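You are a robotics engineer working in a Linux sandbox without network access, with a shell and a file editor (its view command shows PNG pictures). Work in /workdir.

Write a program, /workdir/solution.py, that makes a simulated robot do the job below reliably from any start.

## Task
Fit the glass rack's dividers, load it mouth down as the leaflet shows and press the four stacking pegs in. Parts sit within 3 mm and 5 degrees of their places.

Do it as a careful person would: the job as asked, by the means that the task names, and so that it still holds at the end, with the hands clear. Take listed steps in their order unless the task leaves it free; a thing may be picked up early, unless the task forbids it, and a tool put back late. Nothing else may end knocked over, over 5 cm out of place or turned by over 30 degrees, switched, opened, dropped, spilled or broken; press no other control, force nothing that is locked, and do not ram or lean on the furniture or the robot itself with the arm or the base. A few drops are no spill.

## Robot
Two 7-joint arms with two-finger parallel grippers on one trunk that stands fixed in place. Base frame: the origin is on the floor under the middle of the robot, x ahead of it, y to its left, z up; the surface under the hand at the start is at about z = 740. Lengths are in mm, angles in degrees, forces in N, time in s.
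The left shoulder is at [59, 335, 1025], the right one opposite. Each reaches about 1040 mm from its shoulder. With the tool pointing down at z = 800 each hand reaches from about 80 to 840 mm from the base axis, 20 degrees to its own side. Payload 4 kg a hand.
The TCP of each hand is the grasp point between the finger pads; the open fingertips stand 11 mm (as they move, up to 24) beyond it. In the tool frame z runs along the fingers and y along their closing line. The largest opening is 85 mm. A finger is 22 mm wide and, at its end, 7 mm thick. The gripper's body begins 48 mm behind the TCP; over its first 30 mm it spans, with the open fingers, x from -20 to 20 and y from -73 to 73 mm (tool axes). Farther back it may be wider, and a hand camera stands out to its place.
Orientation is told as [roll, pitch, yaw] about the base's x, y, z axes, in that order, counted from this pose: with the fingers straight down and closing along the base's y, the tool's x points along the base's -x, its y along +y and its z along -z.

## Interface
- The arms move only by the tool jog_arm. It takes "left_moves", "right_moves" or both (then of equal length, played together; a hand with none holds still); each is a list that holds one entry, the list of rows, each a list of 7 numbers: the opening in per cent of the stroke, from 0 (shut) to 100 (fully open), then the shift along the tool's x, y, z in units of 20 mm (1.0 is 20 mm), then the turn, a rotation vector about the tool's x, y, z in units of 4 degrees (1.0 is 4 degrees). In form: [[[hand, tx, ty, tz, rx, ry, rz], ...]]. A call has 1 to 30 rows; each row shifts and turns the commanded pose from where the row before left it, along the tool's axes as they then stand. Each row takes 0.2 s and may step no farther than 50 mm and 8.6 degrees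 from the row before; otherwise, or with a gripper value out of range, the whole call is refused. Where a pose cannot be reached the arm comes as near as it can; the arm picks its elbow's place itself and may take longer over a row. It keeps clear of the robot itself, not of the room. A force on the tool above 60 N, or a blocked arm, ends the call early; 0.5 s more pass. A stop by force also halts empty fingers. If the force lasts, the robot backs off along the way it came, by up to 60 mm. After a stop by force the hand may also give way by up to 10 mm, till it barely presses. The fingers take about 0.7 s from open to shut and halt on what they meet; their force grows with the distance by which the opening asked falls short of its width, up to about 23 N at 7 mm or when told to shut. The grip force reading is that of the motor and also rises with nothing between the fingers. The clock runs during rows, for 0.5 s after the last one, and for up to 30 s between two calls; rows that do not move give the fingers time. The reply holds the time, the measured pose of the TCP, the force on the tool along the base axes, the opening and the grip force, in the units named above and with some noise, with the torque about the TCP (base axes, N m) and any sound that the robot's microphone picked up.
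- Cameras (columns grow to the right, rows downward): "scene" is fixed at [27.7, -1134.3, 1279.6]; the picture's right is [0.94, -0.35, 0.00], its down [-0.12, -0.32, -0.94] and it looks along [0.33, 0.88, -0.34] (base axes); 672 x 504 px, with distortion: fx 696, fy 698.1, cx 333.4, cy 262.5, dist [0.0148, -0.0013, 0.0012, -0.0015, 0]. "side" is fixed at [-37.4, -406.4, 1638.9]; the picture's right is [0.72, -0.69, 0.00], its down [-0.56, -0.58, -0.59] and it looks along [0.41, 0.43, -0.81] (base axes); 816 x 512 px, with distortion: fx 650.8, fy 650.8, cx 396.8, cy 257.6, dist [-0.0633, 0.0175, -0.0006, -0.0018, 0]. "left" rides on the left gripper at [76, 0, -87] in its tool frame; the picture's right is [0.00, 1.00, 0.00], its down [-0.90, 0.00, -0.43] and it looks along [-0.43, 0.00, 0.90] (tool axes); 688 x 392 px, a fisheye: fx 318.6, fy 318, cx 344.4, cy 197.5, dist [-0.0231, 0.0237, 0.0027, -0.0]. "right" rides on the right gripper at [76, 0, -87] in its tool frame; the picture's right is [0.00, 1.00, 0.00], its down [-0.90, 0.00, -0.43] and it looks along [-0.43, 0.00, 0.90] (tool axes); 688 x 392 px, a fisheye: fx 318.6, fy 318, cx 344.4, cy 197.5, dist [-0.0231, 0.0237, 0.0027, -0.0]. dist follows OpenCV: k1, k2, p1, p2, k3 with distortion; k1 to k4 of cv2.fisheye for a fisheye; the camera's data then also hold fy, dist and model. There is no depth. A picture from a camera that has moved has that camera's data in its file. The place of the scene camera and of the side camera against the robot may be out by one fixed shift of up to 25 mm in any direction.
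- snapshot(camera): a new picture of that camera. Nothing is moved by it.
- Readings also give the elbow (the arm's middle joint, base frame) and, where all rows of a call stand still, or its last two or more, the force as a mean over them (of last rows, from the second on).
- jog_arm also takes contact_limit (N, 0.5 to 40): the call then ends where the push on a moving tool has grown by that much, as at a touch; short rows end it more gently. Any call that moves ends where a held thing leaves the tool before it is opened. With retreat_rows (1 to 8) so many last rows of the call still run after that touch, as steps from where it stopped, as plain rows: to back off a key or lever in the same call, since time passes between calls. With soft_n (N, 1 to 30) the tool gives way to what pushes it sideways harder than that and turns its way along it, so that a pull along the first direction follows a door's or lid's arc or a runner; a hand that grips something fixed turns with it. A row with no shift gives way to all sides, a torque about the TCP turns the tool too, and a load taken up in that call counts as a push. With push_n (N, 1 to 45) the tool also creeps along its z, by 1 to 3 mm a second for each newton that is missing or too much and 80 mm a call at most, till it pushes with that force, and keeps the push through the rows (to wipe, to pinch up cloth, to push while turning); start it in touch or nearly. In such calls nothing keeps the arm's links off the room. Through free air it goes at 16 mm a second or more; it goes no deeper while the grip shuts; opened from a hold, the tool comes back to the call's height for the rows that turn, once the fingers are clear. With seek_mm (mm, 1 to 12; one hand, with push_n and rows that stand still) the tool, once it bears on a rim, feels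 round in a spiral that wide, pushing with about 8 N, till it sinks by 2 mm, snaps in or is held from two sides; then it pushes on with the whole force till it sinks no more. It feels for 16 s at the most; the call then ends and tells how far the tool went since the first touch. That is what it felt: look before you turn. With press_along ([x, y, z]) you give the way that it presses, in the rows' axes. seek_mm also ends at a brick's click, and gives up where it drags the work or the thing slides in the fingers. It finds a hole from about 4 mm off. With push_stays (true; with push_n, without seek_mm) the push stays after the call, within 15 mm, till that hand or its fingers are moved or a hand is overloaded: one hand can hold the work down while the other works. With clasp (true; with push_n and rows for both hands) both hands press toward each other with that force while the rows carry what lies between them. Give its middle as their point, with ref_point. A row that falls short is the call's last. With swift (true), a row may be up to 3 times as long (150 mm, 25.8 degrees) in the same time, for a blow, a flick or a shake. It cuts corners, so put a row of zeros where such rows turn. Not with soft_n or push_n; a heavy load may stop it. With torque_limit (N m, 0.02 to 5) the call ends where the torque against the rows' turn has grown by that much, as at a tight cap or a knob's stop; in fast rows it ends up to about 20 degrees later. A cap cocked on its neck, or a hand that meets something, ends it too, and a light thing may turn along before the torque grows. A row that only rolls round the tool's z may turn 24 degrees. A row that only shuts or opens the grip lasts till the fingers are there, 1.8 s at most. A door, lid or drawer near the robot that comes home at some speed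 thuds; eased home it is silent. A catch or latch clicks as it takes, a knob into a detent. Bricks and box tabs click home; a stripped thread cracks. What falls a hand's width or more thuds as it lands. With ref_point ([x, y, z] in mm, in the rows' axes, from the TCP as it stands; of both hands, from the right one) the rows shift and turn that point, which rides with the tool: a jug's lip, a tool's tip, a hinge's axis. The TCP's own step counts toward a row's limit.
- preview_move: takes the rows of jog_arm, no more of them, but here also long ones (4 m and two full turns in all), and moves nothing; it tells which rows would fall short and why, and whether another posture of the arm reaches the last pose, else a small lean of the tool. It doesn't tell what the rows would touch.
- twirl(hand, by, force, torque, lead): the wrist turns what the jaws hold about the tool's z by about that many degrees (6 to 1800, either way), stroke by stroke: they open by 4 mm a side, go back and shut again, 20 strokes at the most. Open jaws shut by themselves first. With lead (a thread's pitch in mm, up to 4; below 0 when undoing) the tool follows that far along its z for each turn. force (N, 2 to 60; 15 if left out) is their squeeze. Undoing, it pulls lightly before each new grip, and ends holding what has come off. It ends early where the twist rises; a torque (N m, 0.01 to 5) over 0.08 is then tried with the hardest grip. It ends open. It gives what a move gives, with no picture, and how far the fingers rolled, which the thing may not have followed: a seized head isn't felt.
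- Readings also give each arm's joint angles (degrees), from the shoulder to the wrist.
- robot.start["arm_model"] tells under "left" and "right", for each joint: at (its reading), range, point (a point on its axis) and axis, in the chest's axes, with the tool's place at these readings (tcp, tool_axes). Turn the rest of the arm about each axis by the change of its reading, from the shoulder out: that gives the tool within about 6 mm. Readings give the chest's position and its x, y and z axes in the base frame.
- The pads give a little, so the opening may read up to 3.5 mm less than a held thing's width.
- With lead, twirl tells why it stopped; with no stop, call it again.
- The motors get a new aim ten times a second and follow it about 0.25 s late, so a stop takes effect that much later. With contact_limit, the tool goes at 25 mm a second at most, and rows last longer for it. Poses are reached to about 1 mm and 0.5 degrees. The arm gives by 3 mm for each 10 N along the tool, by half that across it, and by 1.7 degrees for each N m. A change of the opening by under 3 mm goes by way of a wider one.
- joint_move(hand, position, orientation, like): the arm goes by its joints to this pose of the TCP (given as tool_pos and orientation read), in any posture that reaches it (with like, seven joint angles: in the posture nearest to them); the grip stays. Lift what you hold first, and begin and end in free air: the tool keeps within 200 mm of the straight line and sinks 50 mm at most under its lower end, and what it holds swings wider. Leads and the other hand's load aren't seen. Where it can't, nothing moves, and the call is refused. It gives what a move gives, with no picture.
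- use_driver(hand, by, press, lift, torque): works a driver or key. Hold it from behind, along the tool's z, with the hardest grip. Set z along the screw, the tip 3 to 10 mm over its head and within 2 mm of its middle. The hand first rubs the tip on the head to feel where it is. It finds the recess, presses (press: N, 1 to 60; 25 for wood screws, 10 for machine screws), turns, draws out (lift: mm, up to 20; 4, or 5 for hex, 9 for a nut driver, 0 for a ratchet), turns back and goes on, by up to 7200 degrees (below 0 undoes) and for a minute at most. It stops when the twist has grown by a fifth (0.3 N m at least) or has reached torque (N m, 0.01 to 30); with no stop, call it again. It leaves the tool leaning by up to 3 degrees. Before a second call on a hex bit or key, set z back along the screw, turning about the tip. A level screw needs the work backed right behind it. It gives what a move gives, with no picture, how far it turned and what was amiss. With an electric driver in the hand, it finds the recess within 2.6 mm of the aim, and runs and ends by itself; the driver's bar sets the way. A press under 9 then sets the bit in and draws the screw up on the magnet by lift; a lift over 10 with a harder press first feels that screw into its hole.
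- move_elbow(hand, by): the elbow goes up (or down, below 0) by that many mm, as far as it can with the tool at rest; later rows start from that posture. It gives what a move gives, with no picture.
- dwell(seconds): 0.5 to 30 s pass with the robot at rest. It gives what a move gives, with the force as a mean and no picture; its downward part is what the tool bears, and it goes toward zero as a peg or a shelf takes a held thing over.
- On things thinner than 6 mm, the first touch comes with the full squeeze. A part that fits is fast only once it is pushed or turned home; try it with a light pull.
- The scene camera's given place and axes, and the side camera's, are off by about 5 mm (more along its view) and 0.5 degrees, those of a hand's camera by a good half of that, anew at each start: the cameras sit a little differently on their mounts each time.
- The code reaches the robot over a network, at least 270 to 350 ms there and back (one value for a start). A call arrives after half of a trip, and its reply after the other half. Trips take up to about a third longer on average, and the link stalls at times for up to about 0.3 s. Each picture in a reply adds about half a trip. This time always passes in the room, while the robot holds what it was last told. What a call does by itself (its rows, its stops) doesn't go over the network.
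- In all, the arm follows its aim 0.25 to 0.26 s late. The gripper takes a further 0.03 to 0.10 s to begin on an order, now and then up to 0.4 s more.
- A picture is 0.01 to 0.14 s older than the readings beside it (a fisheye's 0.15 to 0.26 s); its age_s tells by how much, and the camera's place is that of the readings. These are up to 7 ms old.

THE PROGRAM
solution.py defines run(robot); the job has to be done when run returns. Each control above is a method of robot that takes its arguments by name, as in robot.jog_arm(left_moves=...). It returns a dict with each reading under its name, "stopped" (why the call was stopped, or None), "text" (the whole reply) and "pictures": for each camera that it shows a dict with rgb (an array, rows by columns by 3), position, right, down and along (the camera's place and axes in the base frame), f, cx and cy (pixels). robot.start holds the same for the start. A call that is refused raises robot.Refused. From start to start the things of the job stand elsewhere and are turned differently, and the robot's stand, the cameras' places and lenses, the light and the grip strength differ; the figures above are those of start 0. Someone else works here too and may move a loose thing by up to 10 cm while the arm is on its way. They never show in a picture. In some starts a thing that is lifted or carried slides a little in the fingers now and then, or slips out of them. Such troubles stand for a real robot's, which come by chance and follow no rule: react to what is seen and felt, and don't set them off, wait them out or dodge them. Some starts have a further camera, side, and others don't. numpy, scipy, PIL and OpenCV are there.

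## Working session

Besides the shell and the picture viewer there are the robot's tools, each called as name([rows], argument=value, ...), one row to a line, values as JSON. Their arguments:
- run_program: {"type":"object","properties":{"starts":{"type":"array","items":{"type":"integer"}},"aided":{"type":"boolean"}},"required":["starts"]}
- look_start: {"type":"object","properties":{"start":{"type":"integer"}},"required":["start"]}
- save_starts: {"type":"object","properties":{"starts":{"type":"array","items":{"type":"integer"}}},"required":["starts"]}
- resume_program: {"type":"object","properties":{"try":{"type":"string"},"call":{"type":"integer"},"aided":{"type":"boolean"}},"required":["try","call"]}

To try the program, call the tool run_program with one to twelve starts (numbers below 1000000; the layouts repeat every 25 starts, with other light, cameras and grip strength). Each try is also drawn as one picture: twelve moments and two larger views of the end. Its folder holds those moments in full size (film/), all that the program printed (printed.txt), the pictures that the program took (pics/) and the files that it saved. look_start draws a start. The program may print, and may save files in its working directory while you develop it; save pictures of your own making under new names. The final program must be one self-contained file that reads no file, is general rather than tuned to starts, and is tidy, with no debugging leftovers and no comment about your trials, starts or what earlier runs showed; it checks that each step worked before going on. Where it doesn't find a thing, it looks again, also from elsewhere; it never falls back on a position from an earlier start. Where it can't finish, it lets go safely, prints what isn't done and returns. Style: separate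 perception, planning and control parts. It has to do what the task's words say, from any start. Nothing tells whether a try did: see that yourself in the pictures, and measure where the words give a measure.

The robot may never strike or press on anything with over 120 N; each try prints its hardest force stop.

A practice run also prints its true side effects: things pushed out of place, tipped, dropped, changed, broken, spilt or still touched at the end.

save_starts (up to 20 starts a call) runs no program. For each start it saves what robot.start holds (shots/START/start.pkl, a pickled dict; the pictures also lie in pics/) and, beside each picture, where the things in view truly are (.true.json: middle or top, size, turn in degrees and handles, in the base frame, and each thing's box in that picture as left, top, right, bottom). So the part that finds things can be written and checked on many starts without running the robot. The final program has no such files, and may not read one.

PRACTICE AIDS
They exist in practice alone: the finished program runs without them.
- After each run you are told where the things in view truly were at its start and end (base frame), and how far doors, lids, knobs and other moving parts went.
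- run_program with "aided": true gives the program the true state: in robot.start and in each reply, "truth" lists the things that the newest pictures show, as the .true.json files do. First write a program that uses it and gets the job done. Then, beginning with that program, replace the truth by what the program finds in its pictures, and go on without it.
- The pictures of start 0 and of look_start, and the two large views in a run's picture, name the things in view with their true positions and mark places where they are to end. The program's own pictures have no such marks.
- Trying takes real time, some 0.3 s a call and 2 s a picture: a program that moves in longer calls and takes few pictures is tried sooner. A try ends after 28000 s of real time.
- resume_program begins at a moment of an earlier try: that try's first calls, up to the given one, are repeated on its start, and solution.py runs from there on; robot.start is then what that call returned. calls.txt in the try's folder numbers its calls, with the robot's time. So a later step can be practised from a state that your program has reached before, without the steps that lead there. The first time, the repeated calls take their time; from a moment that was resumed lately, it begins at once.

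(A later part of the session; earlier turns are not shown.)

```bash
cd /workdir && cat src/50_plan.py
```

```text
# ======================================================================================
# Planning
# ======================================================================================

SIDES = {"left": 1, "right": -1}
HIGH_HOVER, LOW_HOVER = 90.0, 42.0
HANDOVER_GAP = 120.0
FINGER_PLAY = 21.0
SHOVE = 50.0
ELBOW_SWINGS = np.radians([[20.0], [35.0], [50.0]])


def hand_angles(side, R):
    """The tool's lean as a level rotation vector, and its yaw counted within what this arm's wrist turns through."""
    axis = np.cross(-EZ, R[:, 2])
    lean = unit(axis) * angle_between(-EZ, R[:, 2])
    middle = 135.0 * SIDES[side]
    return np.array([lean[0], lean[1], middle + wrap(heading(from_rotvec(-lean) @ R @ -EX) - middle)])


def path_through(side, waypoints, step, turn_step=8.4):
    """Poses along straight lines through the waypoints, no more than a step apart, each waypoint twice."""
    poses = []
    for a, b in zip(waypoints, waypoints[1:]):
        first, last = hand_angles(side, a.R), hand_angles(side, b.R)
        change = np.hypot(*(last - first)[:2]) + abs(last[2] - first[2])
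        count = int(max(1, np.ceil(np.linalg.norm(b.p - a.p) / step), np.ceil(change / turn_step)))
        poses += poses[-1:]
        for share in np.arange(1, count + 1) / count:
            x, y, yaw = first + share * (last - first)
            poses.append(Pose(a.p + share * (b.p - a.p), from_rotvec([x, y, 0]) @ tool_axes(yaw)))
    return poses


def backed(tool, by):
    return tool.shifted(-by * tool.R[:, 2])


def raised(tool, by):
    return tool.shifted(by * EZ)


def entry_height(kind):
    """How far over its seat a part is held while the cameras check it."""
    return PIN + 16 if kind == "peg" else DIVIDER_HEIGHT + 18


def release_gap(kind):
    return 8.0 if kind in GLASSES else 11.0


def finger_floor(part):
    """How low the fingertips may go beside a part: clear of the trays' rims, unless it lies lower."""
    lowest = part.surface()[:, 2].min() + (-2.6 if part.kind in DIVIDERS else 1.0)
    return TABLE + TRAY_RIM if part.tilt < 20 else min(lowest, TABLE + TRAY_RIM)


def turns_of(kind):
    """The turns about its upright that leave a part looking the same."""
    return [level_pose(0, 0, 0, yaw) for yaw in range(0, 360, 180 if kind in DIVIDERS else 15)]


def divider_grips(tilt):
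    """Pinches on a divider's upper edge, deep or shallow; if it has fallen, also on its lower edge and its face."""
    for lean, along, way in itertools.product((0, 15, -15, 30, -30), (0, 10, 17, 52, 66, 80, 89), (-1, 1)):
        if along or way > 0:
            yield abs(lean) + 0.3 * abs(way * along + 6), tool_axes(0, lean), [way * along, 0, 40], 12
    if tilt < 20:
        yield from ((55 + 0.3 * abs(along + 6), TOOL_DOWN, [along, 0, 40], 0) for along in (-17, -10, 0, 10, 17))
        return
    for lean, along in itertools.product((0, 30, -30), (-66, 66, 0)):
        yield 80 + abs(lean), turn(EX, 180) @ tool_axes(0, lean), [along, 0, 14], 12
    spots = [(along, 0) for along in (20, 55, 68, 80, 89)] + [(along, 7) for along in range(78, 97, 3)]
    rise = abs(np.cos(np.radians(tilt)))
    depths = [(65, 7, 90)] + [(90, 1.8 + rise * DIVIDER_HEIGHT / 2, 180 - tilt)] * bool(rise < 0.7)
    for face, way, (along, lean), (cost, past, roll) in itertools.product((1, -1), (1, -1), spots, depths):
        axes, point = turn(EX, face * roll) @ turn(EY, -way * lean), [way * along, 0, DIVIDER_HEIGHT / 2]
        yield cost + 0.2 * abs(along - 55) + lean, axes, point, past - 0.1 * lean


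def glass_grips(kind, tilt):
    """Grips across a glass near its closed end; if it has fallen, also near its mouth, so as to hand it over."""
    for lean in range(-165, 181, 15):
        if abs(lean) <= (45 if tilt < 20 else 60):
            yield abs(lean), tool_axes(0, lean), [0, 0, 68 if abs(lean) <= 45 else height_of(kind) - 20], 12
        if tilt >= 20 and abs(lean) >= 60:
            for height, past in itertools.product((28, 16), (12, 6)):
                cost = 0.6 * abs(abs(lean) - min(tilt, 135)) + 28 - height + 3 * (12 - past)
                yield cost, tool_axes(0, lean), [0, 0, height], past


def peg_grips(tilt):
    """Grips across a peg's head; for one that has fallen they end short of the table, and some go from end to end."""
    if tilt < 60:
        yield from ((abs(lean), tool_axes(0, lean), [0, 0, 37], 12) for lean in range(-45, 46, 15))
    if tilt < 20:
        return
    for lean, sign in itertools.product(range(30, 151, 15), (1, -1)):
        cos, sin = np.cos(np.radians(lean)), np.sin(np.radians(lean))
        cost = 25 + 0.4 * min(abs(lean - 55), abs(lean - 100) + 10) + 20 * cos ** 6
        for extra, height, depth in ((0, 37, 7.5), (45, 28, 3.5)):
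            past = (depth - 11 * abs(cos)) / sin
            yield cost + extra, tool_axes(0, sign * lean), [0, 0, height - 0.5 * (12 - past) * cos], past
    for sign, (aside, past) in itertools.product((1, -1), ((0, 7.5), (2, 5.3), (-2, 5.3), (5.7, 5.3), (-5.7, 5.3))):
        yield 60 + abs(aside), turn(EX, sign * 90), [aside, 0, height_of("peg") / 2], past


def grips_for(kind, tilt):
    """Ways to hold a part, the best first: their cost, and the tool's pose in the part's frame.

    They are listed as cost, the tool's axes, a point of the part and how far the fingertips go past it.
    """
    rows = divider_grips(tilt) if kind in DIVIDERS else peg_grips(tilt) if kind == "peg" else glass_grips(kind, tilt)
    grips = [(cost, Pose(np.array(point, float), R), past) for cost, R, point, past in rows]
    return [(cost, backed(grip, fingertip(grip_width(kind, grip.inverse())) - past))
            for cost, grip, past in sorted(grips, key=lambda row: row[0])]


def taking_grips(kind, in_hand):
    """The grips with which the other hand can take over a part that is held in this way, each with its cost."""
    giver = hand_balls(round(grip_width(kind, in_hand)))
    centres = in_hand.inverse().apply(giver[:, :3])
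    for (cost, grip), spin in itertools.product(grips_for(kind, 0), turns_of(kind)[::1 if kind in DIVIDERS else 2]):
        taker = hand_balls(round(grip_width(kind, grip.inverse()) + FINGER_PLAY))
        if np.min(cdist(centres, (spin @ grip).apply(taker[:, :3])) - taker[:, 3] - giver[:, 3:]) > 12:
            yield cost, spin @ grip


def skews_for(part, grip):
    """By how many degrees the fingers may meet a part askew with this grip, each with its cost.

    A lying peg swings round between them. A divider that stands too far off for an upright hand tips in its clips;
    beyond their play that takes a shallow pinch, since a deep one would lever the tray up.
    """
    width = grip_width(part.kind, grip.inverse())
    if part.kind == "peg" and part.tilt >= 60:
        return [(0.8 * abs(skew), skew) for skew in (0, 15, -15, 30, -30) if abs(skew) < 30 or width <= 50]
    if part.kind not in DIVIDERS or part.tilt >= 20:
        return [(0.0, 0)]
    shallow = backed(grip, -fingertip(width)).p[2] > DIVIDER_HEIGHT - 15
    skews = (9, 11, 13) if shallow else (0, 2, 4, 6, 7)
    return [(4.0 * skew, signed) for skew in skews for signed in sorted({skew, -skew})]


def skewed(part, by):
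    """A part's pose once fingers that met it askew by so many degrees have turned it their way."""
    pivot, axis = (part.pose.apply(CLIP_TOP / 3 * EZ), part.lengthwise) if part.kind in DIVIDERS else (part.middle, EZ)
    return Pose(pivot, turn(axis, by)) @ part.pose.shifted(-pivot)


def is_tipped(part, skew):
    """Whether a part is a divider that is tipped in its clips, and so has to be drawn out along its own plane."""
    return part.kind in DIVIDERS and skew != 0


def free_run(part, way, obstacles):
    """How far a part can slide in a direction before it meets something, up to SHOVE mm."""
    steps = np.arange(0, SHOVE + 5, 2.0)
    points = part.surface() + steps[:, None, None] * way
    gaps = np.array([obstacle.distance(points).min(axis=1) for obstacle in obstacles])
    blocked = np.any(gaps < np.minimum(gaps[:, :1], 0) - 1, axis=0)
    return steps[blocked.argmax() if blocked.any() else -1] - 4


@dataclass
class Fetch:
    """A plan to pick a part up: which hand holds it how, and where it could then go."""
    cost: float
    side: str
    part: Part
    grip: Pose
    skew: float
    opening: float
    end: Pose

    @property
    def tool(self):
        return skewed(self.part, self.skew) @ self.grip


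class Planner:
    """Chooses grips, ways and viewpoints that are within reach and keep the hands clear of things."""

    def __init__(self, scene, start):
        self.scene = scene
        self.shoulder, self.bones = {}, {}
        chest = Pose(np.array(start["chest position"], float), np.array(start["chest axes"], float).T)
        for side in SIDES:
            model = start["arm_model"][side]
            shoulder, elbow, wrist = np.array(model["point"], float)[[1, 3, 5]]
            self.shoulder[side] = chest.apply(shoulder)
            self.bones[side] = np.linalg.norm([elbow - shoulder, wrist - elbow, model["tcp"] - wrist], axis=1)
        self.random = np.random.default_rng(0)
        self.daring = 0.0

    def whim(self):
        """A random cost that makes plans differ after setbacks."""
        return self.daring * self.random.random()

    def spare(self, side, tool):
        """How far a pose is from the nearest of the arm's limits, in mm or thirds of a degree; the elbow may swing."""
        (upper, fore, hand), sign = self.bones[side], SIDES[side]
        arm = backed(tool, hand).p - self.shoulder[side]
        length = np.linalg.norm(arm)
        stretch = min(upper + fore - 8 - length, 0.4 * (length - 270))
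        if stretch < 0:
            return stretch
        along, ahead = arm / length, (upper ** 2 - fore ** 2 + length ** 2) / (2 * length)
        up = unit(EZ - along[2] * along)
        swings = np.cos(ELBOW_SWINGS) * up + sign * np.sin(ELBOW_SWINGS) * np.cross(up, along)
        forearm = unit(arm - ahead * along - np.sqrt(upper ** 2 - ahead ** 2) * swings) @ tool.R
        bend = np.degrees(np.arccos(forearm[:, 2]))
        yaw = sign * hand_angles(side, tool.R)[2]
        roll = yaw + wrap(sign * np.degrees(np.arctan2(-forearm[:, 1], -forearm[:, 0])) - yaw)
        lift = np.degrees(np.arcsin(along[2]) + np.arccos(ahead / upper))
        wrist = np.minimum.reduce([112 - bend, 0.5 * (bend - 8), roll - 3, 357 - roll]).max()
        return min(stretch, 3 * min(wrist, 92 - lift, yaw + 42, 305 - yaw))

    def strain(self, side, *tools):
        """0 where the arm reaches all these poses at ease, more near its limits, infinite beyond them."""
        spare = min(self.spare(side, tool) for tool in tools)
        return np.inf if spare < 0 else max(0.0, 0.4 * (36 - spare))

    @staticmethod
    def room(tools, opening, obstacles, floor=TABLE + TRAY_RIM):
        """The hand's least clearance in these poses; its fingertips may go down to the floor."""
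        balls = hand_balls(round(opening))
        lowest = np.where(balls[:, 2] > -15, floor, TABLE + TRAY_RIM + 4) + balls[:, 3]
        least = 10.0
        for tool in tools:
            points = tool.apply(balls[:, :3])
            if (points[:, 2] < lowest).any():
                return -1.0
            for group in (balls[:, 2] > -60, balls[:, 2] <= -60):
                least = clearance(obstacles, points[group], balls[group, 3], least)
            if least < 0:
                break
        return least

    def pick_room(self, part, tool, opening, but=None):
        """The least clearance while the hand comes down on a part, closes on it and lifts it."""
        obstacles, floor = self.scene.obstacles(but or part) + self.scene.fittings, finger_floor(part)
        width = grip_width(part.kind, tool.inverse() @ part.pose)
        least = self.room([backed(tool, by) for by in (0, 20, LOW_HOVER, HIGH_HOVER)], opening, obstacles, floor)
        for closing, lifts in (((opening + width) / 2, (0,)), (width, (0, 20, LOW_HOVER, HIGH_HOVER))):
            if least > 0:
                least = min(least, self.room([raised(tool, by) for by in lifts], closing, obstacles, floor - 0.5))
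        return least

    def best_few(self, options, room_of, count=3):
        """Of (cost, *rest) options the few cheapest, a lack of room counted in; those without room are left out."""
        kept = []
        for cost, *rest in sorted((option for option in options if np.isfinite(option[0])), key=lambda o: o[0]):
            if len(kept) >= count and cost > kept[count - 1][0]:
                break
            room = room_of(*rest)
            if room > 1.0:
                kept = sorted(kept + [(cost + 60 / room - 6, *rest)], key=lambda option: option[0])
        return kept[:count]

    def turn_cost(self, side, a, b):
        return 0.06 * np.abs(hand_angles(side, a.R) - hand_angles(side, b.R)).sum() + self.whim()

    def seats(self, side, kind, in_hand, targets, coming_from, but=None):
        """Ways to set a held part at one of the targets: cost, the target's index and the part's pose there."""
        options, rise = [], entry_height(kind)
        loose = [part for part in self.scene.loose if part is not but]
        for index, target in enumerate(targets):
            if clearance(loose, Part(kind, target).surface()) < -1:
                continue
            near_first = 0.03 * (500 - np.linalg.norm(target.p[:2] - self.shoulder[side][:2]))
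            for spin in turns_of(kind):
                tool = target @ spin @ in_hand.inverse()
                if tool.R[2, 2] > (0.05 if kind == "peg" else -0.45) or abs(tool.R[2, 1]) > 0.3:
                    continue
                cost = self.strain(side, tool, raised(tool, rise + 25)) + self.turn_cost(side, coming_from, tool)
                options.append((cost + near_first + 0.03 * SIDES[side] * target.p[1], index, target @ spin))
        obstacles = self.scene.obstacles(but) + self.scene.fittings

        def room_of(_, seat):
            tool = seat @ in_hand.inverse()
            sweep = [raised(tool, by) for by in (0, 20, rise, HIGH_HOVER)]
            opening = grip_width(kind, in_hand) + release_gap(kind)
            return self.room(sweep, opening, obstacles, finger_floor(Part(kind, seat)))

        return self.best_few(options, room_of)

    def picks(self, side, part, grip, now, but):
        """Ways to come down on a part with this grip: cost, the grip as turned round the part, skew and opening."""
        options, width = [], grip_width(part.kind, grip.inverse())
        for skew_cost, skew in skews_for(part, grip):
            pose, span = skewed(part, skew), width + 0.6 * abs(skew)
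            for held in (spin @ grip for spin in turns_of(part.kind)):
                tool = pose @ held
                if tool.R[2, 2] < -0.45 and (part.kind != "peg" or abs(tool.R[2, 1]) < 0.3):
                    lifted = tool if is_tipped(part, skew) else raised(tool, HIGH_HOVER)
                    cost = self.strain(side, tool, backed(tool, HIGH_HOVER), lifted)
                    cost += skew_cost + 30 * tool.R[2, 1] ** 2 + self.turn_cost(side, now, tool)
                    options += [(cost + extra, held, skew, span + gap)
                                for extra, gap in ((0, FINGER_PLAY), (4, 11), (12, 6))]

        def room_of(held, skew, opening):
            return self.pick_room(part, skewed(part, skew) @ held, opening, but)

        return self.best_few(options, room_of, 2)

    def fetches(self, part, targets, hands, but=None, enough=6):
        """Plans to pick a part up such that it can be set at one of the targets, if any are given; the best first."""
        plans = []
        for (grip_cost, grip), side in itertools.product(grips_for(part.kind, part.tilt), SIDES):
            if len(plans) >= enough and (enough == 1 or grip_cost > plans[enough - 1].cost):
                break
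            picks = self.picks(side, part, grip, hands[side], but)
            if not picks or (targets is None and not any(taking_grips(part.kind, grip.inverse()))):
                continue
            across = 0.2 * max(0.0, -SIDES[side] * (part.middle[1] - self.scene.rack.p[1]))
            ends = [(0, 0, None)] if targets is None else self.seats(
                side, part.kind, grip.inverse(), targets, part.pose @ picks[0][1], but or part)
            plans += [Fetch(grip_cost + across + cost + end_cost, side, part, *pick, seat and seat @ grip)
                      for (cost, *pick), (end_cost, _, seat) in itertools.product(picks, ends[:2])]
            plans.sort(key=lambda plan: plan.cost)
        return plans

    def route(self, side, start, goal, opening, load=None, others=(), but=None):
        """Waypoints that lead up, across and down to the goal by a short, safe way; None if there are none."""
        balls = np.vstack([hand_balls(round(opening))[::5], body_balls()])
        if load is not None:
            balls = np.vstack([balls, np.column_stack([load, np.zeros(len(load))])])
        tall = list(others) + ([self.scene.leaflet] if self.scene.leaflet else [])
        low = [obstacle for obstacle in self.scene.obstacles(but) if obstacle is not self.scene.leaflet]

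        def gaps(*tools):
            """The room beyond the safe margins: beside the tall things, and over the table and the low ones."""
            points = np.vstack([tool.apply(balls[:, :3]) for tool in tools])
            radii = np.tile(balls[:, 3], len(tools))
            over, under = np.min(points[:, 2] - radii) - TABLE - CLIP_TOP - 12, points[:, 2] - radii < TABLE + 190
            if over > -1 and under.any():
                over = min(over, clearance(low, points[under], radii[under], 15) - 14)
            return clearance(tall, points, radii, 12) - 8, over

        def column(end, tight):
            free = []
            for tool in (raised(end, by) for by in np.arange(0, 300, 10)):
                beside, over = gaps(tool)
                if beside < tight or self.spare(side, tool) < min(0, self.spare(side, end) - 8):
                    break
                free += [tool] * bool(over > 0)
            return free[:1] + free[1:14:3]

        def free(a, b):
            if (id(a), id(b)) not in tried:
                tools = [a] + path_through(side, [a, b], 15.0)
                beside, over = gaps(*tools)
                leaving, arriving = any(a is tool for tool in exits), any(b is tool for tool in entries)
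                tried[id(a), id(b)] = (over > -1 and beside >= min(tight_start * leaving, tight_goal * arriving)
                                       and min(self.spare(side, tool) for tool in tools[::3]) >= least_spare)
            return tried[id(a), id(b)]

        def length(way):
            points = np.array([tool.p for tool in (start, *way, goal)])
            return np.linalg.norm(np.diff(points, axis=0), axis=1).sum() + 0.5 * points[:, 2].max() + 15 * len(way)

        tight_start, tight_goal = min(0, gaps(start)[0] - 1), np.clip(gaps(goal)[0] - 1, -8, 0)
        least_spare = min(0, self.spare(side, start) - 8)
        exits, entries, tried = column(start, tight_start), column(goal, tight_goal), {}
        if not exits or not entries:
            return None
        detours = [()] + [(via,) for via in self.vias(side, exits[0], entries[0]) if min(gaps(via)) > 0]
        for way in sorted(((a, *detour, b) for a in exits for b in entries for detour in detours), key=length):
            if all(free(a, b) for a, b in zip(way, way[1:])):
                return [*way, goal]
        return None

    def vias(self, side, a, b):
        """Poses by way of which the hand might get from one pose to another."""
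        yaw = (hand_angles(side, a.R)[2] + hand_angles(side, b.R)[2]) / 2
        spots = [point + shift for point in (a.p, (a.p + b.p) / 2, b.p)
                 for shift in (0, -130 * EX, 130 * SIDES[side] * EY, 130 * (SIDES[side] * EY - EX))]
        poses = [Pose(np.array([*spot[:2], z]), R) for spot in spots for R in (a.R, b.R, tool_axes(yaw))
                 for z in (max(a.p[2], b.p[2]), max(min(a.p[2], b.p[2]) + 80, TABLE + 230))]
        return [pose for pose in poses if self.spare(side, pose) > 0]

    def viewpoints(self, side, point, now, distance, earlier=()):
        """Poses from which a hand's camera looks down on a point, from another side than the earlier views."""
        options, obstacles = [], self.scene.obstacles()
        for yaw, lean in itertools.product(range(0, 360, 30), (0, 15, -15, -30, 30)):
            R = tool_axes(yaw, lean)
            sight = R @ turn(EY, -14) @ EZ
            tool = Pose(point - distance * sight - R @ CAMERA_ON_TOOL, R)
            cost = sum(1.5 * max(0.0, 42 - angle_between(sight, point - view.pose.p)) for view in earlier)
            cost += 40 * (self.scene.leaflet.distance(point - np.outer((60, 120, 180), sight)).min() < 10)
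            cost += self.strain(side, tool) + self.turn_cost(side, now, tool) + 0.3 * abs(lean + 5)
            options.append((cost, tool))
        return [tool for _, tool in self.best_few(options, lambda tool: self.room([tool], STROKE, obstacles), 5)]

    def lookouts(self, side, part, now, avoid):
        """Poses from which the idle hand's camera sees a part over the rack from aside, the best first."""
        options, sign = [], SIDES[side]
        glance = turn(EY, -12) @ turn(EX, 14 * sign)
        for swing, distance, roll in itertools.product(range(-40, 61, 10), (330, 370, 420), (0, 25, 50)):
            away = turn(EZ, sign * (90 + swing)) @ EX
            sight = from_rotvec(42 * np.cross(EZ, away)) @ tool_axes(sign * swing) @ glance
            R = sight @ turn(EZ, -sign * roll) @ glance.T
            tool = Pose(part.middle - distance * sight[:, 2] - R @ CAMERA_ON_TOOL, R)
            edge_on = abs(unit(sight[:, 2] * [1, 1, 0]) @ part.pose.R[:, 0]) if part.kind in DIVIDERS else 0
            cost = 0.1 * (distance - 330) + 0.05 * (abs(swing) + roll) + 40 * edge_on ** 6
            options.append((self.strain(side, tool) + cost + 0.03 * np.linalg.norm(tool.p - now.p) + self.whim(), tool))
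        obstacles = self.scene.obstacles() + list(avoid)
        return [tool for _, tool in self.best_few(options, lambda tool: self.room([tool], STROKE, obstacles) - 5, 4)]

    def pushes(self, part, point):
        """Sides and poses in which shut fingertips touch this point on a part's top, the best first."""
        options = []
        for side, yaw, lean in itertools.product(SIDES, range(0, 360, 15), (0, 15, -15)):
            tool = backed(Pose(point, tool_axes(part.pose.yaw + yaw, lean)), fingertip(0))
            across = 30 * abs(tool.R[:, 0] @ part.pose.R[:, 0]) if part.kind in DIVIDERS else 0
            options.append((self.strain(side, tool, raised(tool, HIGH_HOVER)) + abs(lean) + across
                            + self.turn_cost(side, Pose(point, TOOL_DOWN), tool), side, tool))
        obstacles = [obstacle for obstacle in self.scene.obstacles() if obstacle.distance(point) > 8]
        found = self.best_few(options, lambda _, tool: self.room([raised(tool, -3), raised(tool, 30)], 0, obstacles), 6)
        return [option[1:] for option in found]

    def free_spots(self, but):
        """Level spots on and beside the trays with room round them, the best few on either side of the rack."""
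        scene, spots = self.scene, []
        others = scene.obstacles(but) + scene.fittings
        for tray in scene.trays:
            points = tray.apply(box_corners(np.arange(-105, 106, 35), (-220, -75, -38, 0, 38, 75, 220), (0,)))
            points[:, 2] = scene.floor(points)
            rooms = np.array([clearance(others, point[None] + 12 * EZ, enough=90) for point in points])
            for _ in range(3):
                best = np.argmax(rooms - 0.1 * np.abs(points[:, 0] - 500))
                spots += [points[best]] * bool(rooms[best] > 50)
                rooms[np.linalg.norm(points - points[best], axis=1) < 80] = 0
        return spots

    def stopovers(self, part, targets, hands):
        """Sets of poses in which a round part can be put down so as to get a better grip on it, the best set first."""
        spots = sorted(self.free_spots(part), key=lambda spot: np.linalg.norm(spot - part.middle))
        for spot in spots if part.tilt < 45 else ():
            yield [Pose(spot, np.eye(3))]
        for spot in spots:
            middle = spot + radius_of(part.kind, part.height / 2) * EZ
            axes = [turn(EZ, yaw) @ EX for yaw in range(0, 360, 60)]
            lying = [Part(part.kind, Pose(middle - axis * part.height / 2, axes_around(axis))) for axis in axes]
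            yield [each.pose for each in lying if self.fetches(each, targets, hands, but=part, enough=1)]

    def destinations(self, part, targets, hands):
        """Where to take a part, the best first: to the targets, to the other hand (None) or to a stopover."""
        if part.kind == "peg":
            return itertools.chain([targets], self.stopovers(part, targets, hands))
        return [None, targets] if part.kind in GLASSES and part.tilt > 45 else [targets, None]

    def handovers(self, side, kind, in_hand, hands):
        """Ways to pass a held part to the other hand: its pose in the air and that hand's grip, the best first."""
        other, options = next(each for each in SIDES if each != side), []
        spot = np.array([min(self.scene.leaflet.pose.p[0] - 140, 500), 0, TABLE + 260])
        for cost, grip in itertools.islice(taking_grips(kind, in_hand), 10):
            for R in Rotation.random(600, self.random).as_matrix():
                tools = {side: Pose(spot, R) @ in_hand.inverse(), other: Pose(spot, R) @ grip}
                if all(tool.R[2, 2] < -0.1 and SIDES[each] * tool.R[1, 2] < -0.3 for each, tool in tools.items()):
                    effort = sum(self.strain(each, tool, backed(tool, HANDOVER_GAP)) + 10 * abs(tool.R[0, 2] - 0.3)
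                                 + 20 * tool.R[2, 2] + self.turn_cost(each, hands[each], tool)
                                 for each, tool in tools.items())
                    options.append((cost + effort, Pose(spot, R), grip))
        options = sorted((option for option in options if np.isfinite(option[0])), key=lambda option: option[0])
        return [option[1:] for option in options[:8]]

    def shoves_toward(self, part, way, run, obstacles):
        """Ways for shut fingertips to push a part so far in this direction: cost, side, start and end."""
        options, floor = [], finger_floor(part)
        reach = DIVIDER_HALF - 10 if part.kind in DIVIDERS else part.height / 2 - 5
        for along, depth, yaw in itertools.product((0, reach, -reach), (12, 0), heading(way) + np.arange(0, 360, 90)):
            point = part.middle + along * part.lengthwise
            tip = Pose(np.array([*point[:2], max(floor + 2, point[2] - depth)]), tool_axes(yaw))
            starts = (backed(tip, fingertip(0)).shifted(-by * way) for by in range(10, 140, 3))
            start = next((start for start in starts if self.room([start], 0, [part], floor) > 4), None)
            for side in SIDES if start else ():
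                end = start.shifted((run + 6) * way)
                cost = self.strain(side, start, end, raised(start, HIGH_HOVER)) - 0.03 * SIDES[side] * point[1]
                cost += self.turn_cost(side, Pose(point, TOOL_DOWN), start) - 0.5 * depth
                options.append((cost + 0.3 * abs(np.cross(way, point - part.middle)[2]), side, start, end))

        def room_of(_, start, end):
            sweep = [raised(tool, by) for tool in (start, end) for by in (0, 20, LOW_HOVER, HIGH_HOVER)]
            return self.room(sweep + [start.shifted((end.p - start.p) / 2)], 0, obstacles, floor)

        return self.best_few(options, room_of, 2)

    def shoves(self, part):
        """Sides, starts and ends for pushing a fallen part out to where it can be gripped, the best first."""
        options, obstacles = [], self.scene.obstacles(part) + self.scene.fittings
        for way in circle(16) @ turn(EZ, heading(part.lengthwise)).T:
            run = free_run(part, way, obstacles)
            pushes = self.shoves_toward(part, way, run, obstacles) if run > 9 else []
            moved = Part(part.kind, part.pose.shifted(run * way))
            freed = bool(pushes) and any(self.picks(side, moved, grip, pushes[0][2], part)
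                                         for _, grip in grips_for(part.kind, part.tilt) for side in SIDES)
            options += [(cost - 60 * freed - 0.5 * run, *rest) for cost, *rest in pushes]
        return [option[1:] for option in sorted(options, key=lambda option: option[0])[:4]]
```

```bash
cd /workdir; cat dev/ev.sh; cat dev/debug.py
```

```text
#!/bin/bash
# ev.sh run [starts...] : the notable events of each start
r=$1; shift
for s in ${@:-$(ls -d /workdir/runs/${r}_start* | sed 's/.*start//' | sort -n)}; do echo "== $s"; grep -nE '^!!|preview NO|RELAY|^END|Traceback|Error|thud' /workdir/runs/${r}_start$s/log.txt | sed 's/ ([0-9.]*s)//' | cut -c1-${W:-170} | awk '{k=$0; sub(/^[0-9]*:/,"",k); if(k!=p) print; p=k}' | head -${N:-14}; done

# ---- development only
import pickle as _pk, time as _tm, traceback as _tb
np.set_printoptions(suppress=True,precision=1,linewidth=250)
_lf=open('log.txt','w')
def log(*a): print(*a,file=_lf,flush=True)
_n=[0]; _calls=[0]; _job=[None]
def _ps(P): return '%s ax%s yaw%.1f'%(P.p,(P.R[:,2]*100).round().astype(int),P.yaw)
def _look2(self):
    pic=self.robot.snapshot(camera=self.side)["pictures"][self.side]
    _n[0]+=1; _calls[0]+=1
    v=self.view(pic); v.name='v%03d'%_n[0]
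    meta={k:x for k,x in self.readings.items() if k not in('pictures','text')}; meta.update(side=self.side,mount=self.mount,other_mount=self.other.mount,cast=v.cast)
    J=_job[0]; sc=J.scene; T=lambda P: None if P is None else (P.p,P.R)
    meta['scene']=dict(rack=T(sc.rack),leaflet=T(sc.leaflet and sc.leaflet.pose),places=[(p.kind,T(p.pose),T(p.filled)) for p in sc.places],loose=[(p.kind,T(p.pose)) for p in sc.loose],fittings=[(T(b.pose),b.half) for b in sc.fittings],trays=[T(t) for t in sc.trays],load=J.load and (J.load.arm.side,J.load.kind,T(J.load.in_hand)))
    p=dict(pic); p['rgb']=cv2.imencode('.png',pic['rgb'][...,::-1])[1].tobytes()
    _pk.dump((p,meta),open(v.name+'.pkl','wb'))
    log('     look',v.name,self.side,self.pose.p,'call',_calls[0])
    return v
Arm.look=_look2
_jog=Arm._jog
def _jog2(self,poses,**o):
    _jog(self,poses,**o); r=self.readings; _calls[0]+=1
    extra={k:x for k,x in r.items() if not k.startswith(('left','right','chest')) and k not in('text','time','pictures','truth','stopped') and not k.startswith('stopped in')}
    log('     #%d %s t%.1f n%d'%(_calls[0],self.side[0],r['time'],len(poses)),self.pose.p,'e',self.pose.p-poses[-1].p,hand_angles(self.side,self.pose.R).round(),'F',self.force,'w',self.opening,'TW%s'%np.round(self.read('joint angles')) if self.twisted else '',{k:v for k,v in o.items() if k!='press_along'} or '',(r['stopped'] or '')[:110],extra or '')
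Arm._jog=_jog2
def _wrap(owner,name,show):
    f=getattr(owner,name) if owner else globals()[name]
    def g(*a,**k):
        t=_tm.process_time()
        try: r=f(*a,**k)
        except Setback as e:
            if not getattr(e,'told',0): e.told=1; log('!! SETBACK in',name,':',e)
            raise
        s=show(r,*a,**k)
        if s: log(s,'(%.1fs)'%(_tm.process_time()-t))
        return r
    if owner: setattr(owner,name,g)
    else: globals()[name]=g
_init=Job.__init__
def _init2(self,robot): _job[0]=self; _init(self,robot)
Job.__init__=_init2
def _cp(r,*a): _calls[0]+=1; return None if r else '  preview NO '+a[0].side+' '+_pv[0]
_pv=['']
_wrap(Arm,'can_pass',_cp)
def _ut(r,s,p): _calls[0]+=1; return '!! untwist %s -> %s %s'%(s.side,s.pose.p,np.round(s.read('joint angles')))
_wrap(Arm,'untwist',_ut)
_wrap(Planner,'route',lambda r,s,side,a,b,*x,**k:None if r else '!! no route %s %s %s -> %s %s'%(side,a.p,hand_angles(side,a.R),b.p,hand_angles(side,b.R)))
_loose=lambda sc:' | '.join('%s %s t%.0f f%.2f'%(p.kind,p.middle,p.tilt,p.fit) for p in sc.loose)
_wrap(Job,'calibrate',lambda r,s,arm,**k:'CAL %s %d %s rack %s'%(arm.side,len(r),arm.mount.round(2).tolist(),_ps(s.scene.rack)))
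_wrap(Job,'survey',lambda r,s:'SURVEY leaflet %s\n  %s'%(_ps(s.scene.leaflet.pose),_loose(s.scene)))
_wrap(Job,'choose_fetch',lambda r,s,k,t:(lambda r,so:('RELAY ' if so else '')+'PLAN %s %s at %s tilt %.0f cost %.1f skew %d open %.0f tool %s %s end %s %s'%(r.side,k,r.part.middle,r.part.tilt,r.cost,r.skew,r.opening,r.tool.p,hand_angles(r.side,r.tool.R),r.end and r.end.p,r.end and hand_angles(r.side,r.end.R)))(*r))
_wrap(Job,'fetch',lambda r,s,k,t:'HELD %s w %.1f in hand %s'%(k,s.load.arm.opening,_ps(s.load.in_hand)))
_wrap(Job,'sight',lambda r,s,**k:'  slid %.1f'%r)
_wrap(None,'fit_held',lambda r,*a:'  INHAND %s %s fit %.2f'%(r.kind,_ps(r.pose),r.fit))
_wrap(None,'fit_rack',lambda r,*a,**k:'  rack %s %.2f share %.2f'%(r[0].p[:2],r[0].yaw,r[1]))
_wrap(Scene,'measure',lambda r,s,v,place:'MEASURE %s %s err %s fit %.2f d %s'%(r.kind,place.pose.p[:2],np.array(place.error(r)),r.fit,r.middle-Part(r.kind,place.pose).middle))
_wrap(None,'find_tumbled',lambda r,*a:'!! TUMBLED %s %s ax%s x%s fit %.2f'%(r.kind,r.middle,(r.axis*100).round(),(r.pose.R[:,0]*100).round(),r.fit))
_wrap(None,'stray_spot',lambda r,v,k,*a:'  stray %s %s'%(k,r))
_wrap(Scene,'examine',lambda r,s,v,k,c:'!! EXAMINED '+' | '.join('%s t%.0f f%.2f'%(p.middle,p.tilt,p.fit) for p in s.loose if p.kind==k))
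_wrap(Planner,'handovers',lambda r,s,side,k,ih,h:'!! HANDOVERS %d %s'%(len(r),r and (hand_angles(side,(r[0][0]@ih.inverse()).R),hand_angles([e for e in SIDES if e!=side][0],(r[0][0]@r[0][1]).R),r[0][1].p)))
_wrap(Planner,'shoves',lambda r,s,p:'!! SHOVES %d %s'%(len(r),r and (r[0][0],r[0][1].p,r[0][2].p)))
_re=Scene.recheck
def _re2(self,views,centre,reach):
    b={id(p):(p,p.middle) for p in self.loose}; t=_tm.process_time(); _re(self,views,centre,reach)
    log('  recheck',' '.join('%s%s:%.2f'%(p.kind[0],p.middle-b[id(p)][1],p.fit) for p in self.loose if id(p) in b and (p.middle!=b[id(p)][1]).any()),'(%.1fs)'%(_tm.process_time()-t))
    for p,m in b.values():
        if p not in self.loose: log('!! LOST',p.kind,m)
    for p in self.loose:
        if id(p) not in b: log('!! FOUND',p.kind,p.middle,'tilt %.0f fit %.2f'%(p.tilt,p.fit))
Scene.recheck=_re2
for _k in ('fill_next','put_in','put_down','hand_over','final_check','look_at','post_lookout','search','push_home','closer_look'): _wrap(Job,_k,lambda *a,**k:None)
_run=run
def run(robot):
    pm=robot.preview_move
    def pv(**k):
        r=pm(**k); _pv[0]=r['text'][:300].replace('\n',' '); return r
    robot.preview_move=pv
    try: _run(robot)
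    except Exception:
        log(_tb.format_exc()); raise
    log('END',sum(bool(p.filled) for p in _job[0].scene.places))
```

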